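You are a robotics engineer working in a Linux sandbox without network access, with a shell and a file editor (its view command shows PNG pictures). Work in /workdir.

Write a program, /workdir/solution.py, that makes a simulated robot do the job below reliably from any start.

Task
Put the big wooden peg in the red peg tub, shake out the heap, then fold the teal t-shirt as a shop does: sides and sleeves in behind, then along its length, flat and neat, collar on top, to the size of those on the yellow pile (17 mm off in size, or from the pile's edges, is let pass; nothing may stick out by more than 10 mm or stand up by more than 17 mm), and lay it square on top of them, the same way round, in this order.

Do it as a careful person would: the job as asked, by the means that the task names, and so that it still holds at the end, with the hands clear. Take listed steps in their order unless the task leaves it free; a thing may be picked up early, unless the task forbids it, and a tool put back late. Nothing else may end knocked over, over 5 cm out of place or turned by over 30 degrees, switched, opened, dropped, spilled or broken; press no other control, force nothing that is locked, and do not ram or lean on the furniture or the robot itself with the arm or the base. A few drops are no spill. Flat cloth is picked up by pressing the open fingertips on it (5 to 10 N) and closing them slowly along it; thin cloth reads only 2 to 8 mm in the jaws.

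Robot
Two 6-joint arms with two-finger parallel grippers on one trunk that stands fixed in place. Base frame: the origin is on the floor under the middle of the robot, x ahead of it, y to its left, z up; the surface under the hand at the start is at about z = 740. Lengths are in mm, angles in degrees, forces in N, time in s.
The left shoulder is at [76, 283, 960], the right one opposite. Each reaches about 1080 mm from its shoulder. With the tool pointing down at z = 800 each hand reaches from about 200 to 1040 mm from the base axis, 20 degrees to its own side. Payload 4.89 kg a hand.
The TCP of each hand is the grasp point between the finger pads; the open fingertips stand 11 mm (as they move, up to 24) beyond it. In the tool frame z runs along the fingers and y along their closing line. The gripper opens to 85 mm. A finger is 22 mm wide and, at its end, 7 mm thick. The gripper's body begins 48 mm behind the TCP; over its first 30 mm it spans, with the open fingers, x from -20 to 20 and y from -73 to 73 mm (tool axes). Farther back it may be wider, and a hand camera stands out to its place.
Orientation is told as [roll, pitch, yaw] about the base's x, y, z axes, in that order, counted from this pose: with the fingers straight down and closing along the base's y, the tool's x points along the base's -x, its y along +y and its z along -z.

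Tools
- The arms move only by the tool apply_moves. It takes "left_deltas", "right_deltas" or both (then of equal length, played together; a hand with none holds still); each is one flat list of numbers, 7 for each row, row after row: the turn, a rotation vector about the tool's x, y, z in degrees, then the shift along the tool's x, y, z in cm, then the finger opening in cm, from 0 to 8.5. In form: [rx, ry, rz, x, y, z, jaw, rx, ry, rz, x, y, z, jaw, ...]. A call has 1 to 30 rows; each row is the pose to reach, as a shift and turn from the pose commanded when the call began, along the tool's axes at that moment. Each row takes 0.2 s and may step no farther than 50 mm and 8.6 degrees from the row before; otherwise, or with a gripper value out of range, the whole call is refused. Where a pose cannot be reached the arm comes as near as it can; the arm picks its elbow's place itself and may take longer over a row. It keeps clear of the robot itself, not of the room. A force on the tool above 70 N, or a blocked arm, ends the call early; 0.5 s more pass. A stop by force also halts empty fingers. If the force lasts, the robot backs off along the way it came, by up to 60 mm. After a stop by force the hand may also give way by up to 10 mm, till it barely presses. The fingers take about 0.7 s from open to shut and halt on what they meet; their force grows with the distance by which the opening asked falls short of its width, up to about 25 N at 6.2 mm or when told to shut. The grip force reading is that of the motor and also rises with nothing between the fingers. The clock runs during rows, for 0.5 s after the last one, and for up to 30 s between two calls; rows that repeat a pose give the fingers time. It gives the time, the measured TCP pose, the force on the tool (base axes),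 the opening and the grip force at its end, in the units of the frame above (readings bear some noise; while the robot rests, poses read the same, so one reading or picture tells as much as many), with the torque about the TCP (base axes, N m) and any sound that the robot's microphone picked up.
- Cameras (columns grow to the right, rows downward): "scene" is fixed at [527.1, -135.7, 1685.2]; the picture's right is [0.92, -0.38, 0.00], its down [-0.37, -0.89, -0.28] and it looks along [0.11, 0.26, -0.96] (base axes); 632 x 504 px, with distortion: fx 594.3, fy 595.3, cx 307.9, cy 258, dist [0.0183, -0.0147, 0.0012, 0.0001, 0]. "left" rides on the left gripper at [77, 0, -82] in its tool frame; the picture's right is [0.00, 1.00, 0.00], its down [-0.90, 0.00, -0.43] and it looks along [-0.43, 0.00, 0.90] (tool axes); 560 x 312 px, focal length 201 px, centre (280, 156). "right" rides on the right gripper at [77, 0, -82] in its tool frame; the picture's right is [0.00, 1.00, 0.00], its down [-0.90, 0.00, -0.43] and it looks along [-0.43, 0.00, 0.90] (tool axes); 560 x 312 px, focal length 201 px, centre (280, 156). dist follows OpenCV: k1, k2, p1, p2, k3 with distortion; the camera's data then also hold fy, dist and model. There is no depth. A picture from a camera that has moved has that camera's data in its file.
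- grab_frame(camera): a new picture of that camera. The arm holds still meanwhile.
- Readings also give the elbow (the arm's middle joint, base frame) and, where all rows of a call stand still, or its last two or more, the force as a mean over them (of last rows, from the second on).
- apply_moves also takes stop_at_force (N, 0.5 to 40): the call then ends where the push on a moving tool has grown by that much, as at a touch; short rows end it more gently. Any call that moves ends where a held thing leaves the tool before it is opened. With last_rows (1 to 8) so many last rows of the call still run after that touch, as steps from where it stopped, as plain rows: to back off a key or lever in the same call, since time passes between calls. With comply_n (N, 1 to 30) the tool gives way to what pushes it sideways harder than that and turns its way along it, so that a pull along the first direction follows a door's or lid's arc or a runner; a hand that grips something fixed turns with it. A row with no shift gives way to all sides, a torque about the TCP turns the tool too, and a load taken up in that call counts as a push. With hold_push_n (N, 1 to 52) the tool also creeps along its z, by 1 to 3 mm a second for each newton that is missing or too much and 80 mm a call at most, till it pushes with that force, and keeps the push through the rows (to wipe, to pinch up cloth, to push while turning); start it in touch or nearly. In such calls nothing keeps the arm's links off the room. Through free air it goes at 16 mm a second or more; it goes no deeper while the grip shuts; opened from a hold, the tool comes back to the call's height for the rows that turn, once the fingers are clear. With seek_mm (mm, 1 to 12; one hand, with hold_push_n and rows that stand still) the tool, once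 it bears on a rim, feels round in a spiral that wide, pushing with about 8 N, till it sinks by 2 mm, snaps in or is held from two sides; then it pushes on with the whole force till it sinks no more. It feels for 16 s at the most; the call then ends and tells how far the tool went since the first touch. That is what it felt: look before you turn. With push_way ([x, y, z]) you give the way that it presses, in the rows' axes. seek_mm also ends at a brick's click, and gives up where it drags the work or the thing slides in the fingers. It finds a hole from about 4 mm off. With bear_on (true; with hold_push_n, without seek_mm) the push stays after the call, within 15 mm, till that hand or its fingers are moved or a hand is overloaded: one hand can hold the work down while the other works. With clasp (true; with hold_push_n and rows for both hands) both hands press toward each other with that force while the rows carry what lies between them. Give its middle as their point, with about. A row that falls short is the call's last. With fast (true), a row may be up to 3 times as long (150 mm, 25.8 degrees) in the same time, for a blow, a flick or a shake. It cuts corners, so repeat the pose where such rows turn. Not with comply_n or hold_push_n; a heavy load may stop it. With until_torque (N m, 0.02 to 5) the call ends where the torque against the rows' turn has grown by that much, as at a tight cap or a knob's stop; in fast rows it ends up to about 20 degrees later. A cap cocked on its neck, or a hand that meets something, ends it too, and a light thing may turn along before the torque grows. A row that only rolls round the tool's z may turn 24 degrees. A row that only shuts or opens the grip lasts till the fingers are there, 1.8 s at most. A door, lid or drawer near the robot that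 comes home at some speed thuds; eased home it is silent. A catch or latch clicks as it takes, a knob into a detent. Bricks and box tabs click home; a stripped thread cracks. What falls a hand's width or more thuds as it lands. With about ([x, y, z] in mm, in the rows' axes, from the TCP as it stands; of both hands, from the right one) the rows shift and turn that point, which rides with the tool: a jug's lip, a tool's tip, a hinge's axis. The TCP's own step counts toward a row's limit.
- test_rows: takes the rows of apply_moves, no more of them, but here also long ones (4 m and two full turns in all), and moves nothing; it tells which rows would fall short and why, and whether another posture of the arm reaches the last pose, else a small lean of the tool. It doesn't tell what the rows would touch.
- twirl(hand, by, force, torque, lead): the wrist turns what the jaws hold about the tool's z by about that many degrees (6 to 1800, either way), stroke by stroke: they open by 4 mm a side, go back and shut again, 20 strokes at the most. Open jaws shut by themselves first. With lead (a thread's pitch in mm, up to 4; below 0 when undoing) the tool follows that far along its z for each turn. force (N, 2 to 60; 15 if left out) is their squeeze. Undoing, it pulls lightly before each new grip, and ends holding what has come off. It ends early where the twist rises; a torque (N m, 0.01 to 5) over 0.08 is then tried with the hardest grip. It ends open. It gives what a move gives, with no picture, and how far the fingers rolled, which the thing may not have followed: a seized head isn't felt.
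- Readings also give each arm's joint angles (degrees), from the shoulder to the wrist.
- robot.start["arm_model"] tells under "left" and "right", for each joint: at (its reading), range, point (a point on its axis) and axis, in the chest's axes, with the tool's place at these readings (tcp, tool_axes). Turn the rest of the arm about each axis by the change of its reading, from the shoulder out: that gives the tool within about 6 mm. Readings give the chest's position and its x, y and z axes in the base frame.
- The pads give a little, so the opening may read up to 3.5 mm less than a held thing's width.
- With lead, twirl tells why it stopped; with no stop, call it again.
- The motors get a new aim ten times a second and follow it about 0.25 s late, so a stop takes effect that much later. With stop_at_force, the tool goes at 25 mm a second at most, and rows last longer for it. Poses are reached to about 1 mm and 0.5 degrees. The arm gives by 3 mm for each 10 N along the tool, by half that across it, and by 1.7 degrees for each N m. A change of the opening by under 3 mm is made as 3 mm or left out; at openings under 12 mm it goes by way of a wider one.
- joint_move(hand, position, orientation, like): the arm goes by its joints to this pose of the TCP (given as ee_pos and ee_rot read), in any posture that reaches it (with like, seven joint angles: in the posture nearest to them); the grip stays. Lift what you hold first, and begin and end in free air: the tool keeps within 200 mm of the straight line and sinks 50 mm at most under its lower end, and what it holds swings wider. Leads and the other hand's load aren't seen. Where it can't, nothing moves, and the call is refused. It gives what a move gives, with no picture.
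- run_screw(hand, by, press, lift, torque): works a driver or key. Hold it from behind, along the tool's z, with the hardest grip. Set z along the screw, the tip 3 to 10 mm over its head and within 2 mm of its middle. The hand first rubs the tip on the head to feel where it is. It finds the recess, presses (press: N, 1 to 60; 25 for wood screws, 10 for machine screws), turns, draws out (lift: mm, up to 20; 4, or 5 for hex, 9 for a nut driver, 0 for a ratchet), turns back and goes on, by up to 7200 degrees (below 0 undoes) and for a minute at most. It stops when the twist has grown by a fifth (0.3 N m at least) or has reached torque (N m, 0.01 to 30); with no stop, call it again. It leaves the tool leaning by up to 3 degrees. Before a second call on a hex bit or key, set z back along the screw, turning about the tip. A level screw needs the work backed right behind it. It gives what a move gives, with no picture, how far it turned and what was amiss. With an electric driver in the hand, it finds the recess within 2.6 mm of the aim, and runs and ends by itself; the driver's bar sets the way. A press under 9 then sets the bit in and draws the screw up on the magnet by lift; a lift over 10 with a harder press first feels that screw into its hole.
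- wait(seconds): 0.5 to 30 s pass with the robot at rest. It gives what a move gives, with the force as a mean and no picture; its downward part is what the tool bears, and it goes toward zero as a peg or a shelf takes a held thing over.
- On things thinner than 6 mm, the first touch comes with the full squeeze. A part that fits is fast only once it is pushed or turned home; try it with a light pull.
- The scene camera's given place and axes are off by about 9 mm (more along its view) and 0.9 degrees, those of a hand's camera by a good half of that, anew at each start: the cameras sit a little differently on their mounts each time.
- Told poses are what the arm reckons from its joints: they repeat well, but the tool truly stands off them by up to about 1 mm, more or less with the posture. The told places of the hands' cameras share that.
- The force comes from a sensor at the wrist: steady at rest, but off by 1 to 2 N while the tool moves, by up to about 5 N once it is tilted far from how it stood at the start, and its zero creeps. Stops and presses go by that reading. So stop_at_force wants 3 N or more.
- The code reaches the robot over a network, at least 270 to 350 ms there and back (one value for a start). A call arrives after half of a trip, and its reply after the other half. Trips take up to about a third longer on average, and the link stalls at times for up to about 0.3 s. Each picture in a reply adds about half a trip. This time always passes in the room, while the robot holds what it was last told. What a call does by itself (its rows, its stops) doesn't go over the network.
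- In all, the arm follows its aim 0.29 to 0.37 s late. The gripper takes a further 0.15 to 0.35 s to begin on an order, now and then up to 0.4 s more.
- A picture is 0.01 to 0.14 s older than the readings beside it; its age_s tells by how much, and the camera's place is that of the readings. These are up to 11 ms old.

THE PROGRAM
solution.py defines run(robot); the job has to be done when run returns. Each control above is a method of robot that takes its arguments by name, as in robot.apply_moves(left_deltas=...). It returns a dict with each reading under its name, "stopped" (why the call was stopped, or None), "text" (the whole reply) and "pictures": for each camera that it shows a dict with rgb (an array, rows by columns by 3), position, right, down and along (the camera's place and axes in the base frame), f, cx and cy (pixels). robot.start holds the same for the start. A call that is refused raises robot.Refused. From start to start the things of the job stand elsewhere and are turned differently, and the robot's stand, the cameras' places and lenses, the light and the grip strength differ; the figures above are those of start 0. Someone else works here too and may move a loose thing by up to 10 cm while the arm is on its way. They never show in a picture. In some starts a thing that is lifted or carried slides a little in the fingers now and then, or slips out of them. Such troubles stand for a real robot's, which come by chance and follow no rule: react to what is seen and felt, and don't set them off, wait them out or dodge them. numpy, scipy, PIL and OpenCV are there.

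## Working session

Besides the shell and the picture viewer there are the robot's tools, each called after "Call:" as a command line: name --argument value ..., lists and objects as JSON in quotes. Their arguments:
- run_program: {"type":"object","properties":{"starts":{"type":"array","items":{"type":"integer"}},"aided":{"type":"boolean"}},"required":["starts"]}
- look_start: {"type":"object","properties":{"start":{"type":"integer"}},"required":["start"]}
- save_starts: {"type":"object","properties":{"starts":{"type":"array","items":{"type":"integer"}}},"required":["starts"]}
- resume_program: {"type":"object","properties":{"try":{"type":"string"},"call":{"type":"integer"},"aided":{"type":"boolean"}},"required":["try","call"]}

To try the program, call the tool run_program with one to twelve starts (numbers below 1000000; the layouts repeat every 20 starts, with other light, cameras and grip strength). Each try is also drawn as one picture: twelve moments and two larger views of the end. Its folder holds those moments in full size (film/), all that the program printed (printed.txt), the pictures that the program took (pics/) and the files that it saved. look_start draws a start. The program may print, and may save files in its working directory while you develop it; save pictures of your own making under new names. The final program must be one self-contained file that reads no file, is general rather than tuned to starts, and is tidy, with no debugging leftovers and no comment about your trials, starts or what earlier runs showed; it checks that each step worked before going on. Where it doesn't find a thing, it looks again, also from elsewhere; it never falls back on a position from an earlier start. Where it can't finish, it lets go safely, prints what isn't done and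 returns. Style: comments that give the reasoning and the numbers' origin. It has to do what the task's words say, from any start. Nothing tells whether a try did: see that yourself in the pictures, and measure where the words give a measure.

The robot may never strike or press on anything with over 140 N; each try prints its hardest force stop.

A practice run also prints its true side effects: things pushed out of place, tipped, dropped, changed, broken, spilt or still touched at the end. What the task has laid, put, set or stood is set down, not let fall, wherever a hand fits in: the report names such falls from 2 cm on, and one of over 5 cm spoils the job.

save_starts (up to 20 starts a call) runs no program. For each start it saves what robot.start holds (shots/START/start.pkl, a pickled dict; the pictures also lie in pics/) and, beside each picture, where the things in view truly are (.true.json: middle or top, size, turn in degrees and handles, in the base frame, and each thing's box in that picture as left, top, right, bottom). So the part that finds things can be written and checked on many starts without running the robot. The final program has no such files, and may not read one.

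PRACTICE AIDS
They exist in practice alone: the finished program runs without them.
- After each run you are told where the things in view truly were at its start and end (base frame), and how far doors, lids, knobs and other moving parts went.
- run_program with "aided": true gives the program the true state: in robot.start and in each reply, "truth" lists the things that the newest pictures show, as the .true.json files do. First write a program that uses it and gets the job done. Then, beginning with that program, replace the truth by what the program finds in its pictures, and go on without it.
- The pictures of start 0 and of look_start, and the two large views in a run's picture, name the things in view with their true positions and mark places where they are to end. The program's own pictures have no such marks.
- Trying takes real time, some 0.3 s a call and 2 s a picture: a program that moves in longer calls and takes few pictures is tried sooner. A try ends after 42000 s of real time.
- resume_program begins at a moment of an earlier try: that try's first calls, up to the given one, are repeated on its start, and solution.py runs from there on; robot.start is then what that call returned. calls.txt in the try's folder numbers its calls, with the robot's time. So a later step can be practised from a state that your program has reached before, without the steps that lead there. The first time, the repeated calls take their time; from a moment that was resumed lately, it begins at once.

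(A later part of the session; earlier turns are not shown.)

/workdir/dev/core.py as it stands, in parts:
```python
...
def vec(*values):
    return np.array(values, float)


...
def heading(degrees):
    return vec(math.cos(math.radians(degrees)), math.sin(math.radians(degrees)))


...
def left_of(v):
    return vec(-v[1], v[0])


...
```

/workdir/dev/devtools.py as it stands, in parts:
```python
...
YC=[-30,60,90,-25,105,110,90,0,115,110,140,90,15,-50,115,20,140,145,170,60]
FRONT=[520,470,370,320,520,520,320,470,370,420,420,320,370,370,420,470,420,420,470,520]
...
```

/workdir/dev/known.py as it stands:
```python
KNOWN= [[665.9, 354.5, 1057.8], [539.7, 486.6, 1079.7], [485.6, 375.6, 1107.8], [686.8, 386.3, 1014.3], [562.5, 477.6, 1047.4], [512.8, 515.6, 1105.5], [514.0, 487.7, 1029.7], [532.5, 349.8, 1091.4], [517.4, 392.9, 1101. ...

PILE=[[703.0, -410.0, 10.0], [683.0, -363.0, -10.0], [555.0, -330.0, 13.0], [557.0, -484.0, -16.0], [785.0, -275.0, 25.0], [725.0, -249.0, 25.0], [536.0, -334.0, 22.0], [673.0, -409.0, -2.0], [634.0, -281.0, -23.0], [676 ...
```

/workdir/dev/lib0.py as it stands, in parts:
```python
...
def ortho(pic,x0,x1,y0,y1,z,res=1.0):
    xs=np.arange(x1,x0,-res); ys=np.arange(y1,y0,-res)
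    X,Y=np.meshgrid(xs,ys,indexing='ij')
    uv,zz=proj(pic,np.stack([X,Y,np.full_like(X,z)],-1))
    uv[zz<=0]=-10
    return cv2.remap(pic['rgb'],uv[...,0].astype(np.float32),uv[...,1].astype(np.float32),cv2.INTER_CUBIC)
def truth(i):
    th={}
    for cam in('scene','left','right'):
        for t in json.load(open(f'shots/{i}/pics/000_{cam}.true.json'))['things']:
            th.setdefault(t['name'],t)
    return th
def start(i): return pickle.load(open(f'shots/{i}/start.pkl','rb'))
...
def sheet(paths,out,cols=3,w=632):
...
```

View /workdir/v/b.png

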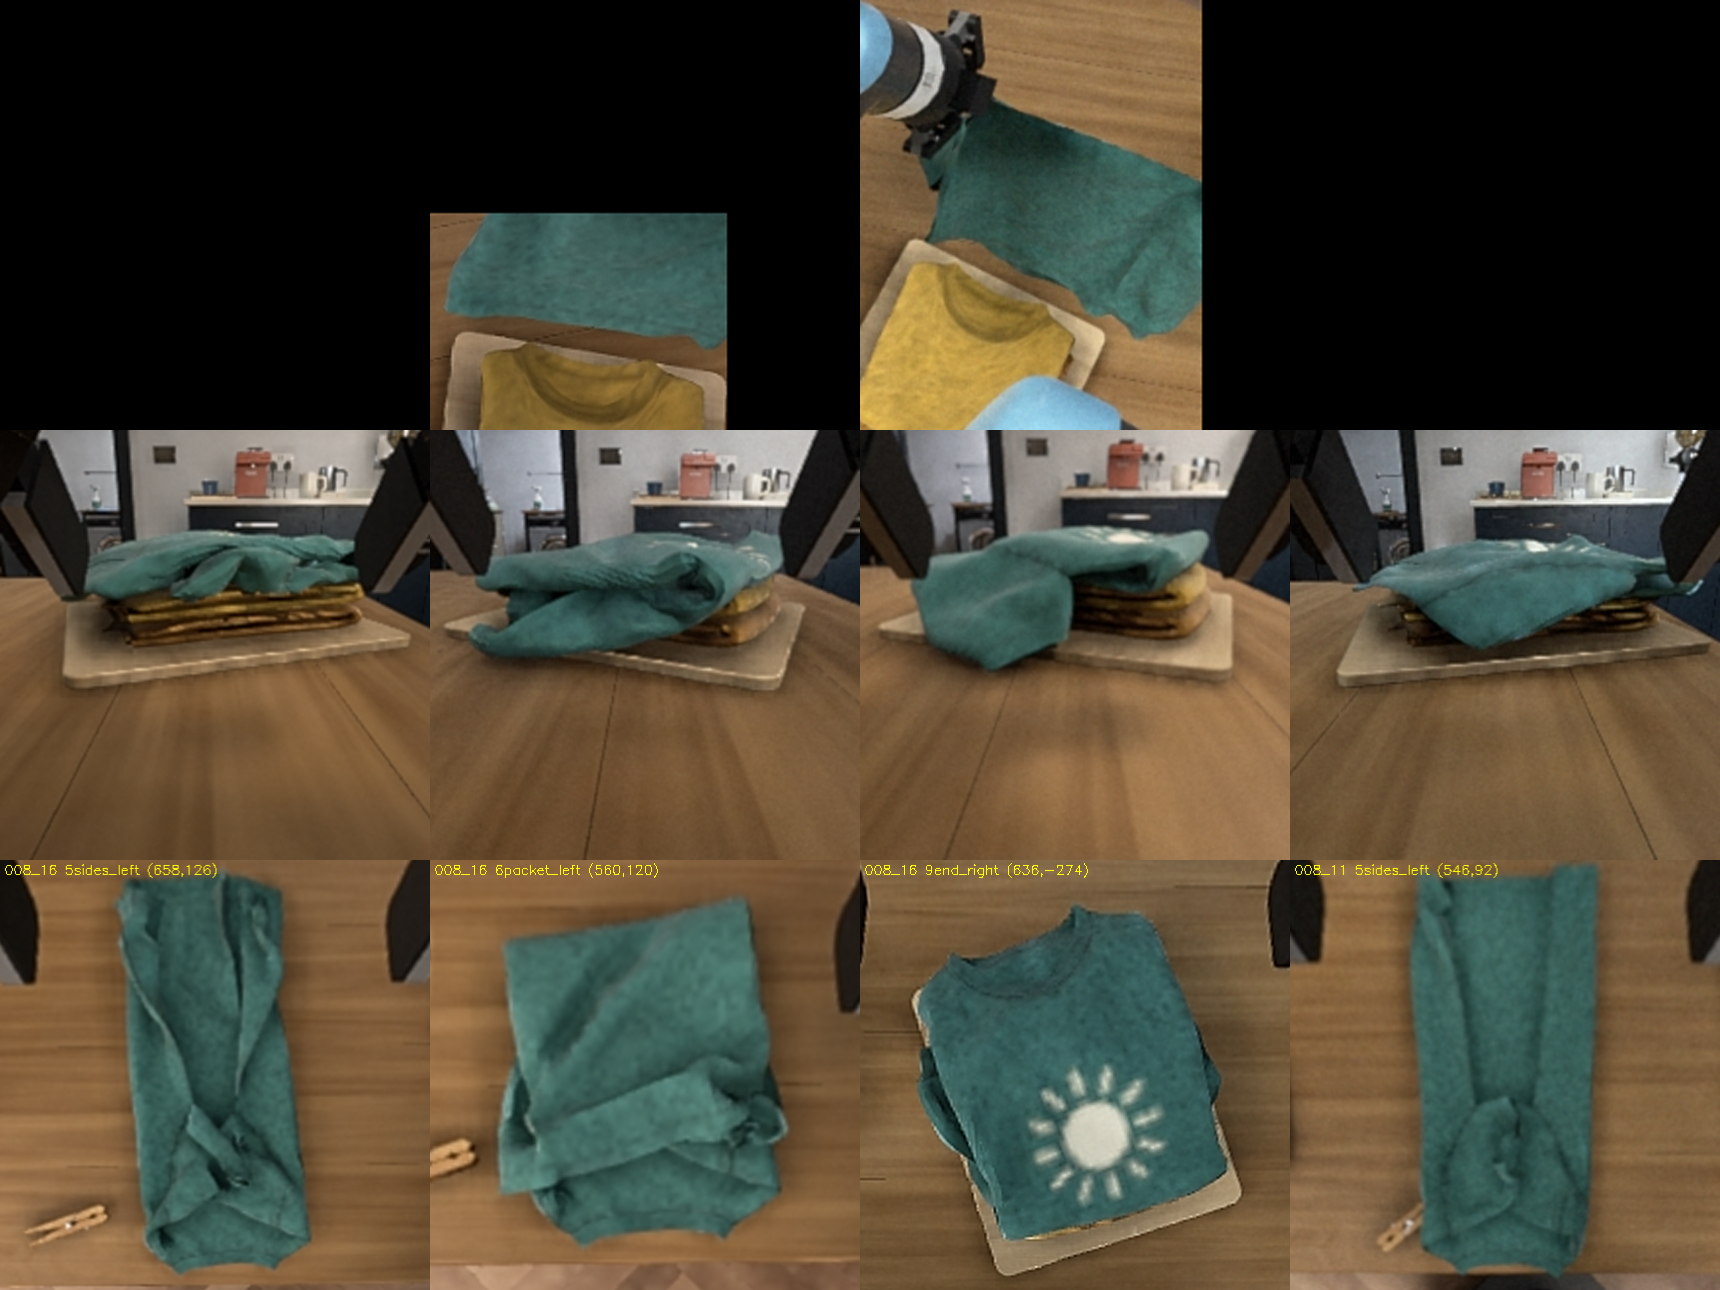

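```bash
cd /workdir
cat > dev/t_room.py <<'E'
import sys; sys.path.insert(0,'dev')
from lib0 import *
exec(open('dev/core.py').read()); exec(open('dev/devtools.py').read())
def rect(t,sz):
    a=heading(t['yaw']); b=left_of(a); c=vec(*t['centre'][:2])
    return np.array([c+a*sz[0]/2*i+b*sz[1]/2*j for i,j in((1,1),(1,-1),(-1,-1),(-1,1))],np.float32)
for i in range(20):
    th=truth(i); tub=th['red peg tub']
    if i==0: print(tub,th['airing board'])
    P=PILE[i] if 'PILE' in globals() else exec(open('dev/known.py').read()) or PILE[i]
    B=rect(dict(centre=[P[0]-2,P[1]-5],yaw=P[2]-91),(230,270)); T=rect(tub,tub['size'])
    def room(x0,yc,a):
        u=heading(a); v=left_of(u); o=vec(x0,yc)
        pts=[o+u*p+v*q*s for p,q in((108,232),(165,185),(60,160),(250,152),(350,152),(435,150)) for s in(1,-1)]
        return min(min(-cv2.pointPolygonTest(T,tuple(map(float,p)),True)-15,-cv2.pointPolygonTest(B,tuple(map(float,p)),True)) for p in pts)
    out=[]
    for A in ((0,),(-10,-5,0,5,10)):
        best=max((min(room(x0,yc,a),45)-0.02*abs(x0-450)-0.02*abs(yc)-0.2*abs(a),room(x0,yc,a),x0,yc,a) for x0 in range(FRONT[i]+10,max(FRONT[i]+11,521),10) for yc in range(-100,220,10) for a in A)
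        out.append('room %3.0f x0 %d yc %4d a %3d'%best[1:])
    print(i,FRONT[i],YC[i],'%3.0f'%room(FRONT[i]+10,YC[i],0),*out,sep=' | ')
E
python3 dev/t_room.py
python3 - <<'E'
import sys; sys.path.insert(0,'dev')
from lib0 import *
ims=[]
for i,cam in ((0,'scene'),(13,'scene'),(3,'right'),(13,'right')):
    p=start(i)['pictures'][cam]; c=truth(i)['teal t-shirt']['centre']
    ims.append(ortho(p,c[0]-150,c[0]+150,c[1]-150,c[1]+150,745,0.7)[:,:,::-1])
for i in (0,1,5,10):
    p=start(i)['pictures']['left']; c=truth(i)['big wooden peg']['centre']
    ims.append(ortho(p,c[0]-100,c[0]+100,c[1]-100,c[1]+100,752,0.467)[:,:,::-1])
sheet(ims,'v/a.png',4,428)
E
```

```text
{'name': 'red peg tub', 'centre': [664.0, 274.0, 760.0], 'size': [90.0, 140.0, 40.0], 'yaw': -102.0, 'tilt': 0, 'foot_top_z': [740.0, 780.0], 'box': [246, 138, 336, 205]} {'name': 'airing board', 'centre': [703.0, -415.0, 745.0], 'size': [230.0, 270.0, 10.0], 'yaw': -81.0, 'tilt': 0, 'foot_top_z': [740.0, 750.0], 'box': [527, 460, 570, 520]}
0 | 520 | -30 |  16 | room  26 x0 530 yc  -50 a   0 | room  48 x0 530 yc  210 a  10
1 | 470 | 60 |  60 | room  50 x0 480 yc   50 a   0 | room  50 x0 480 yc   50 a   0
2 | 370 | 90 |  21 | room  45 x0 440 yc   60 a   0 | room  45 x0 440 yc   60 a   0
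3 | 320 | -25 |  56 | room  48 x0 460 yc    0 a   0 | room  48 x0 460 yc    0 a   0
4 | 520 | 105 |  -1 | room  35 x0 530 yc   60 a   0 | room  40 x0 530 yc   60 a   5
5 | 520 | 110 |  40 | room  49 x0 530 yc  120 a   0 | room  49 x0 530 yc  120 a   0
6 | 320 | 90 |  22 | room  47 x0 410 yc   60 a   0 | room  47 x0 410 yc   60 a   0
7 | 470 | 0 |  62 | room  62 x0 480 yc    0 a   0 | room  62 x0 480 yc    0 a   0
8 | 370 | 115 | -18 | room  23 x0 410 yc   80 a   0 | room  37 x0 380 yc   90 a -10
9 | 420 | 110 |  25 | room  35 x0 430 yc  120 a   0 | room  42 x0 430 yc  110 a  10
10 | 420 | 140 |  16 | room  15 x0 450 yc  140 a   0 | room  27 x0 440 yc  130 a  10
11 | 320 | 90 |   2 | room  40 x0 520 yc  110 a   0 | room  48 x0 510 yc  120 a  -5
12 | 370 | 15 |   9 | room  33 x0 380 yc  -10 a   0 | room  47 x0 380 yc  -10 a  10
13 | 370 | -50 |  33 | room  49 x0 480 yc  210 a   0 | room  46 x0 520 yc  -20 a -10
14 | 420 | 115 |   9 | room  11 x0 520 yc  100 a   0 | room  29 x0 450 yc  100 a  10
15 | 470 | 20 |  43 | room  43 x0 480 yc   20 a   0 | room  47 x0 480 yc   10 a   5
16 | 420 | 140 |  55 | room  46 x0 450 yc  100 a   0 | room  46 x0 450 yc  100 a   0
17 | 420 | 145 |  44 | room  47 x0 450 yc  150 a   0 | room  47 x0 450 yc  150 a   0
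18 | 470 | 170 |   8 | room  26 x0 480 yc  190 a   0 | room  45 x0 490 yc  180 a  10
19 | 520 | 60 |  59 | room  51 x0 530 yc   30 a   0 | room  51 x0 530 yc   30 a   0
```

View /workdir/v/a.png

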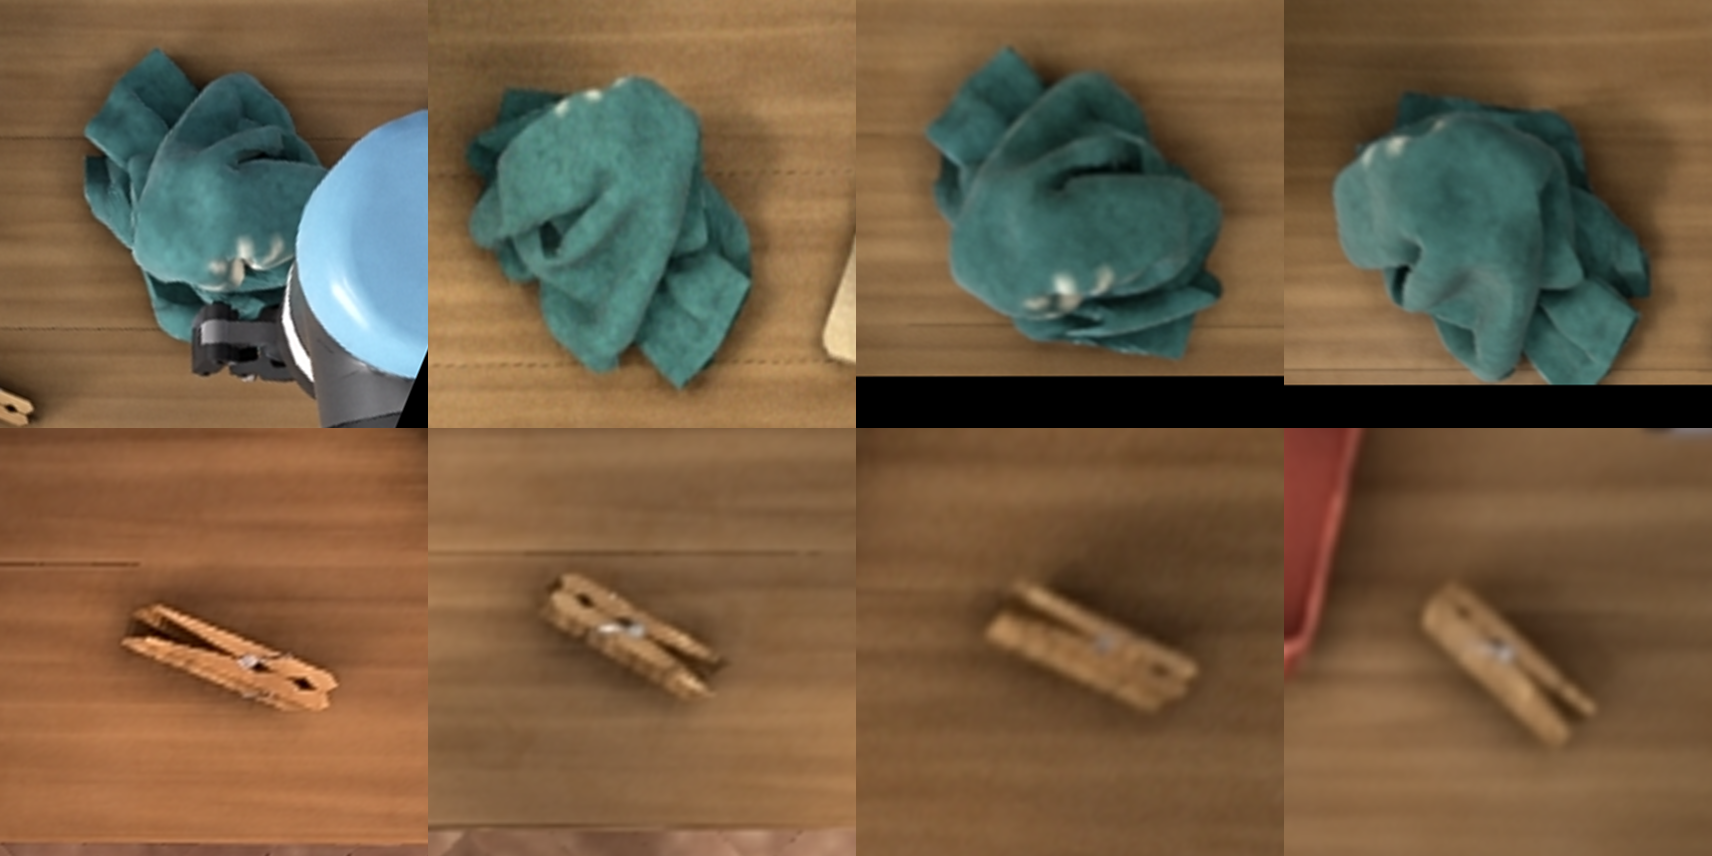

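```bash
cd /workdir && ls -la . dev runs && cat dev/core.py
```

```text
.:
total 60
drwxr-xr-x  8 agent agent  4096 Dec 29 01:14 .
drwxr-xr-x 22 root  root   4096 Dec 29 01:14 ..
drwxr-xr-x  2 agent agent  4096 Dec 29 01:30 dev
drwxr-xr-x  2 agent agent  4096 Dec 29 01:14 pics
drwxr-xr-x 45 agent agent  4096 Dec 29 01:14 runs
drwxr-xr-x 22 agent agent  4096 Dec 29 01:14 shots
-rw-r--r--  1 agent agent 23645 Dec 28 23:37 solution.py
drwxr-xr-x  3 agent agent  4096 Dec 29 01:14 start0
drwxr-xr-x  2 agent agent  4096 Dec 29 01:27 v

dev:
total 112
drwxr-xr-x 2 agent agent  4096 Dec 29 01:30 .
drwxr-xr-x 8 agent agent  4096 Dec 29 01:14 ..
-rw-r--r-- 1 agent agent  1082 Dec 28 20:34 a.py
-rw-r--r-- 1 agent agent   311 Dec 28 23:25 asheet.py
-rw-r--r-- 1 agent agent  5439 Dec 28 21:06 base.py
-rw-r--r-- 1 agent agent 10706 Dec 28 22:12 core.py
-rw-r--r-- 1 agent agent  1571 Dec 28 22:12 devtools.py
-rw-r--r-- 1 agent agent   724 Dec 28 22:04 dry5.py
-rw-r--r-- 1 agent agent   943 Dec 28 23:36 dry6.py
-rw-r--r-- 1 agent agent  1458 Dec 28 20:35 e1.py
-rw-r--r-- 1 agent agent  2855 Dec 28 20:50 e2.py
-rw-r--r-- 1 agent agent  3002 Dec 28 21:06 e3.py
-rw-r--r-- 1 agent agent  8158 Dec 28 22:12 e5.py
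-rw-r--r-- 1 agent agent 10411 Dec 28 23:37 e6.py
-rw-r--r-- 1 agent agent  2204 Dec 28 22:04 fake.py
-rw-r--r-- 1 agent agent   957 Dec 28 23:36 known.py
-rw-r--r-- 1 agent agent  2654 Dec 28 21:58 lib0.py
-rw-r--r-- 1 agent agent  1302 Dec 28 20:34 montage.py
-rw-r--r-- 1 agent agent   122 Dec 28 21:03 sheet.py
-rw-r--r-- 1 agent agent   945 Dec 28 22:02 t_ik.py
-rw-r--r-- 1 agent agent   902 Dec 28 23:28 t_reach.py
-rw-r--r-- 1 agent agent  1292 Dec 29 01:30 t_room.py

runs:
total 180
drwxr-xr-x 45 agent agent 4096 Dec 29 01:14 .
drwxr-xr-x  8 agent agent 4096 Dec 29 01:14 ..
drwxr-xr-x  2 agent agent 4096 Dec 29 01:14 002_start8
drwxr-xr-x  2 agent agent 4096 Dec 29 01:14 003_start11
drwxr-xr-x  2 agent agent 4096 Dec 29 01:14 003_start2
drwxr-xr-x  2 agent agent 4096 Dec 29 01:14 003_start6
drwxr-xr-x  2 agent agent 4096 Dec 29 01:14 003_start8
drwxr-xr-x  2 agent agent 4096 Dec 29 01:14 004_start10
drwxr-xr-x  2 agent agent 4096 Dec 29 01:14 004_start11
drwxr-xr-x  2 agent agent 4096 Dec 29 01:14 004_start12
drwxr-xr-x  2 agent agent 4096 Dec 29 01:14 004_start13
drwxr-xr-x  2 agent agent 4096 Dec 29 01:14 004_start14
drwxr-xr-x  2 agent agent 4096 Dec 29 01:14 004_start16
drwxr-xr-x  2 agent agent 4096 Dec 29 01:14 004_start17
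drwxr-xr-x  2 agent agent 4096 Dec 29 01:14 004_start2
drwxr-xr-x  2 agent agent 4096 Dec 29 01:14 004_start3
drwxr-xr-x  2 agent agent 4096 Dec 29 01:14 004_start6
drwxr-xr-x  2 agent agent 4096 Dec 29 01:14 004_start8
drwxr-xr-x  2 agent agent 4096 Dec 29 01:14 004_start9
drwxr-xr-x  2 agent agent 4096 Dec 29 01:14 005_start1
drwxr-xr-x  2 agent agent 4096 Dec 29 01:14 005_start10
drwxr-xr-x  2 agent agent 4096 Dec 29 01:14 005_start13
drwxr-xr-x  2 agent agent 4096 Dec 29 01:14 005_start14
drwxr-xr-x  2 agent agent 4096 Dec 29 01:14 005_start18
drwxr-xr-x  2 agent agent 4096 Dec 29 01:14 005_start19
drwxr-xr-x  2 agent agent 4096 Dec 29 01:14 005_start2
drwxr-xr-x  2 agent agent 4096 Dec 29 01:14 005_start22
drwxr-xr-x  2 agent agent 4096 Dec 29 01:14 005_start26
drwxr-xr-x  2 agent agent 4096 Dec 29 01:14 005_start33
drwxr-xr-x  2 agent agent 4096 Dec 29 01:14 005_start5
drwxr-xr-x  2 agent agent 4096 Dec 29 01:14 005_start6
drwxr-xr-x  2 agent agent 4096 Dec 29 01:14 006_start2
drwxr-xr-x  2 agent agent 4096 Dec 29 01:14 007_start19
drwxr-xr-x  2 agent agent 4096 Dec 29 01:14 008_start1
drwxr-xr-x  2 agent agent 4096 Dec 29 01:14 008_start10
drwxr-xr-x  2 agent agent 4096 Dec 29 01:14 008_start11
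drwxr-xr-x  2 agent agent 4096 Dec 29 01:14 008_start13
drwxr-xr-x  2 agent agent 4096 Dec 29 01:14 008_start14
drwxr-xr-x  2 agent agent 4096 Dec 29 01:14 008_start16
drwxr-xr-x  2 agent agent 4096 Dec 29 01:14 008_start18
drwxr-xr-x  2 agent agent 4096 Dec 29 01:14 008_start19
drwxr-xr-x  2 agent agent 4096 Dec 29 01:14 008_start2
drwxr-xr-x  2 agent agent 4096 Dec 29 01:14 008_start6
drwxr-xr-x  2 agent agent 4096 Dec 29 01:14 008_start8
drwxr-xr-x  2 agent agent 4096 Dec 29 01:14 008_start9
import math
from dataclasses import dataclass, field, replace
from functools import cached_property

import cv2
import numpy as np
from scipy import ndimage, optimize
from scipy.spatial.transform import Rotation

HANDS = ("left", "right")
SIDE = {"left": 1.0, "right": -1.0}          # sign of y on each hand's own side
OTHER = {"left": "right", "right": "left"}


class Failed(Exception):
    """A step that cannot be finished."""


# ---------------------------------------------------------------- geometry

def vec(*values):
    return np.array(values, float)


def unit(v):
    return np.asarray(v, float) / max(np.linalg.norm(v), 1e-9)


def heading(degrees):
    return vec(math.cos(math.radians(degrees)), math.sin(math.radians(degrees)))


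def bearing(v):
    return math.degrees(math.atan2(v[1], v[0]))


def cross(a, b):
    return vec(a[1] * b[2] - a[2] * b[1], a[2] * b[0] - a[0] * b[2], a[0] * b[1] - a[1] * b[0])


def left_of(v):
    return vec(-v[1], v[0])


def wrap(angle, period=360.0):
    return (angle + period / 2) % period - period / 2


def at(xy, z):
    return vec(xy[0], xy[1], z)


# ---------------------------------------------------------------- the arms

FINGERS_DOWN = np.diag([-1.0, 1.0, -1.0])    # tool axes at roll = pitch = yaw = 0
TIP = 24.0                                   # shut fingertips beyond the TCP


@dataclass(frozen=True)
class Pose:
    """A hand's pose, told by the place of its shut fingertips.

    yaw is not wrapped, so that the wrist turns the way that is meant. lean is
    the level direction in which the fingers point, its length in degrees.
    """
    tip: np.ndarray
    yaw: float = 0.0
    lean: np.ndarray = field(default_factory=lambda: np.zeros(2))
    jaw: float = 85.0

    @cached_property
    def axes(self):
        tilt = cv2.Rodrigues(np.radians([self.lean[1], -self.lean[0], 0.0]))[0]
        return tilt @ cv2.Rodrigues(np.radians([0.0, 0.0, self.yaw]))[0] @ FINGERS_DOWN

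    @property
    def tcp(self):
        return self.tip - TIP * self.axes[:, 2]

    def but(self, **changes):
        return replace(self, **changes)

    def shifted(self, *shift):
        return self.but(tip=self.tip + vec(*shift))

    def toward(self, goal, t):
        return Pose(self.tip + t * (goal.tip - self.tip), self.yaw + t * (goal.yaw - self.yaw),
                    self.lean + t * (goal.lean - self.lean), goal.jaw)


# Link lengths, read off robot.start["arm_model"].
SHOULDER = vec(60.0, 420.0, 960.0)           # the left arm's; the right one mirrors it
UPPER_ARM, FOREARM, WRIST_OFFSET, WRIST_LINK, WRIST_TO_TCP = 425.0, 392.0, 134.0, 100.0, 242.0
STRETCH = UPPER_ARM + FOREARM - 8.0          # a fully stretched elbow is slow and inexact
FOLDED = 230.0                               # nearer than this, the wrist is over the trunk


def arm_links(hand, pose):
    """The arm as capsules (end, end, radius), or None if it cannot take the pose."""
    mirror = vec(1.0, SIDE[hand], 1.0)
    axes = pose.axes * mirror[:, None]
    tcp, along = pose.tcp * mirror, axes[:, 2]
    wrist3 = tcp - WRIST_TO_TCP * along
    out = (wrist3 - SHOULDER)[:2]
    if np.linalg.norm(out) < 2 * WRIST_OFFSET:
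        return None
    forward = at(heading(bearing(out) + math.degrees(math.asin(WRIST_OFFSET / np.linalg.norm(out)))), 0)
    across = at(left_of(forward), 0)
    link = unit(cross(along, across))
    wrist2 = wrist3 - WRIST_LINK * link
    wrist1 = wrist2 + WRIST_OFFSET * across
    span = np.linalg.norm(wrist1 - SHOULDER)
    last_joint = math.degrees(math.atan2(-axes[:, 0] @ cross(link, along), -axes[:, 0] @ link))
    last_joint = SIDE[hand] * pose.yaw + wrap(last_joint - SIDE[hand] * pose.yaw)
    if not FOLDED < span <= STRETCH or abs(last_joint) > 168:
        return None
    line = (wrist1 - SHOULDER) / span
    foot = (span ** 2 + UPPER_ARM ** 2 - FOREARM ** 2) / (2 * span)
    elbow = SHOULDER + foot * line + math.sqrt(UPPER_ARM ** 2 - foot ** 2) * cross(line, across)
    camera = tcp + axes @ vec(77, 0, -82)
    capsules = [(SHOULDER - WRIST_OFFSET * across, elbow - WRIST_OFFSET * across, 58),
                (elbow, wrist1, 45), (wrist1 + 15 * across, wrist2, 45),
                (wrist2 - 15 * link, wrist3, 45), (wrist3 - 15 * along, tcp - 100 * along, 45),
                (tcp - 60 * along - 45 * axes[:, 1], tcp - 60 * along + 45 * axes[:, 1], 24),
                (tcp - 40 * along, tcp + 10 * along, 16 + pose.jaw / 2), (tcp - 95 * along, camera, 24)]
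    return [(a * mirror, b * mirror, radius) for a, b, radius in capsules]


def arm_clearance(poses):
    """The gap between the two arms; far below zero if one cannot take its pose."""
    balls = []
    for hand in HANDS:
        links = arm_links(hand, poses[hand])
        if links is None:
            return -1000.0
        balls.append(np.array([[*(a + t * (b - a)), radius] for a, b, radius in links
                               for t in np.linspace(0, 1, 2 + int(np.linalg.norm(b - a) / 30))]))
    left, right = balls
    gaps = np.linalg.norm(left[:, None, :3] - right[None, :, :3], axis=2) - left[:, 3:] - right[:, 3]
    return float(gaps.min())


def within_reach(hand, pose, way=None):
    """The pose, leaning as little more as is needed to reach it: radially, or only along way."""
    outward = pose.tip[:2] - SHOULDER[:2] * vec(1, SIDE[hand])
    sign = 1 if np.linalg.norm(outward) > 600 else -1       # away from the shoulder if far, else toward it
    way = sign * (unit(outward) if way is None else unit(way) * math.copysign(1, np.dot(way, outward)))
    for extra in range(0, 72):
        leaning = pose.but(lean=pose.lean + extra * way)
        if arm_links(hand, leaning):
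            return leaning
    raise Failed(f"the {hand} hand cannot reach {np.round(pose.tip)}")


def wrist_yaw(hand, yaw, near):
    """Of the two yaws that give the same closing line, the allowed one nearest to near."""
    allowed = [y for y in wrap(yaw, 180) + vec(-180, 0, 180) if -150 <= SIDE[hand] * y <= 150]
    return float(min(allowed, key=lambda y: abs(y - near)))


class Arms:
    """Moves the hands through poses in the base frame."""

    def __init__(self, robot):
        self.robot, self.reply, self.pose = robot, robot.start, {}
        for hand in HANDS:
            self.pose[hand] = self.measured(hand, Pose(np.zeros(3)))

    def measured(self, hand, like):
        turn = Rotation.from_euler("xyz", self.reply[hand + "_ee_rot"], degrees=True)
        along = turn.apply([0.0, 0.0, -1.0])
        lean = unit(along[:2]) * math.degrees(math.acos(np.clip(-along[2], -1, 1)))
        spin = Rotation.from_rotvec([-lean[1], lean[0], 0.0], degrees=True) * turn
        yaw = like.yaw + wrap(spin.as_rotvec(degrees=True)[2] - like.yaw)
        return Pose(vec(*self.reply[hand + "_ee_pos"]) + TIP * along, yaw, lean, like.jaw)

    def force(self, hand):
        return vec(*self.reply[hand + "_wrist_force"])

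    def gap(self, hand):
        return self.reply[hand + "_finger_gap"]

    def play(self, rows, **options):
        """Plays one pose a row for each hand; tells whether the rows ran to their end."""
        count = max(len(path) for path in rows.values())
        for first in range(0, count, 30):
            deltas, last = {}, {}
            for hand, path in rows.items():
                axes, origin, numbers = self.pose[hand].axes, self.pose[hand].tcp, []
                for k in range(first, min(count, first + 30)):
                    last[hand] = pose = path[min(k, len(path) - 1)]
                    numbers += [*Rotation.from_matrix(axes.T @ pose.axes).as_rotvec(degrees=True),
                                *(axes.T @ (pose.tcp - origin) / 10), pose.jaw / 10]
                deltas[hand + "_deltas"] = [float(x) for x in numbers]
            self.reply = self.robot.apply_moves(**deltas, **options)
            arrived = not self.reply["stopped"]
            for hand, goal in last.items():
                arrived &= self.note_pose(hand, goal, free=not options.keys() & {"hold_push_n", "stop_at_force"})
            if not arrived:
                log("  not arrived:", self.reply["stopped"], [l for l in self.reply["text"].split("\n") if ":" not in l[:45]], {h: (np.round(g.tip), np.round(self.pose[h].tip)) for h, g in last.items()})  # DEV
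                return False
        return True

    def note_pose(self, hand, goal, free):
        """Keeps track of the commanded pose, from which the next rows count."""
        now = self.measured(hand, goal)
        twist = angle_between(now, goal)
        load = np.linalg.norm(self.force(hand))
        if twist < 1.0 + 0.3 * load:
            now = goal.but(tip=now.tip)
        if load > 3:            # the arm gives by 0.3 mm a newton along the tool, by half that across
            along = now.axes[:, 2]
            now = now.but(tip=now.tip - 0.15 * (self.force(hand) + (self.force(hand) @ along) * along))
        self.pose[hand] = now
        return not free or (np.linalg.norm(now.tip - goal.tip) < 12 and twist < 6)

    def move(self, *legs, step=45.0, turn=8.0, **options):
        """Goes through legs (each: hand -> pose) on straight lines, both hands in time."""
        now = {hand: self.pose[hand] for leg in legs for hand in leg}
        rows = {hand: [pose] for hand, pose in now.items()}
        for leg in legs:
            goal = {**now, **{hand: within_reach(hand, pose) for hand, pose in leg.items()}}
            for point in between(now, goal, step, turn):
                point = {hand: within_reach(hand, pose) for hand, pose in point.items()}
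                for row in between({hand: path[-1] for hand, path in rows.items()}, point, step + 3, turn + 0.4):
                    for hand in rows:
                        rows[hand].append(row[hand])
            now = goal
        return self.play({hand: path[1:] for hand, path in rows.items()}, **options)


def between(start, goal, step, turn):
    """Evenly spaced rows from start to goal, none longer than step (mm) and turn (degrees)."""
    count = 1
    for hand, a in start.items():
        b = goal[hand]
        swing = math.hypot(b.yaw - a.yaw, np.linalg.norm(b.lean - a.lean))
        way = np.linalg.norm(b.tip - a.tip) + TIP * math.radians(np.linalg.norm(b.lean - a.lean))
        count = max(count, math.ceil(way / step), math.ceil(swing / turn))
    while True:
        rows = [{hand: a.toward(goal[hand], k / count) for hand, a in start.items()} for k in range(count + 1)]
        if all(angle_between(a[hand], b[hand]) <= turn for a, b in zip(rows, rows[1:]) for hand in start):
            return rows[1:]
        count += 1


def angle_between(a, b):
    return math.degrees(math.acos(np.clip((np.trace(a.axes.T @ b.axes) - 1) / 2, -1, 1)))
```

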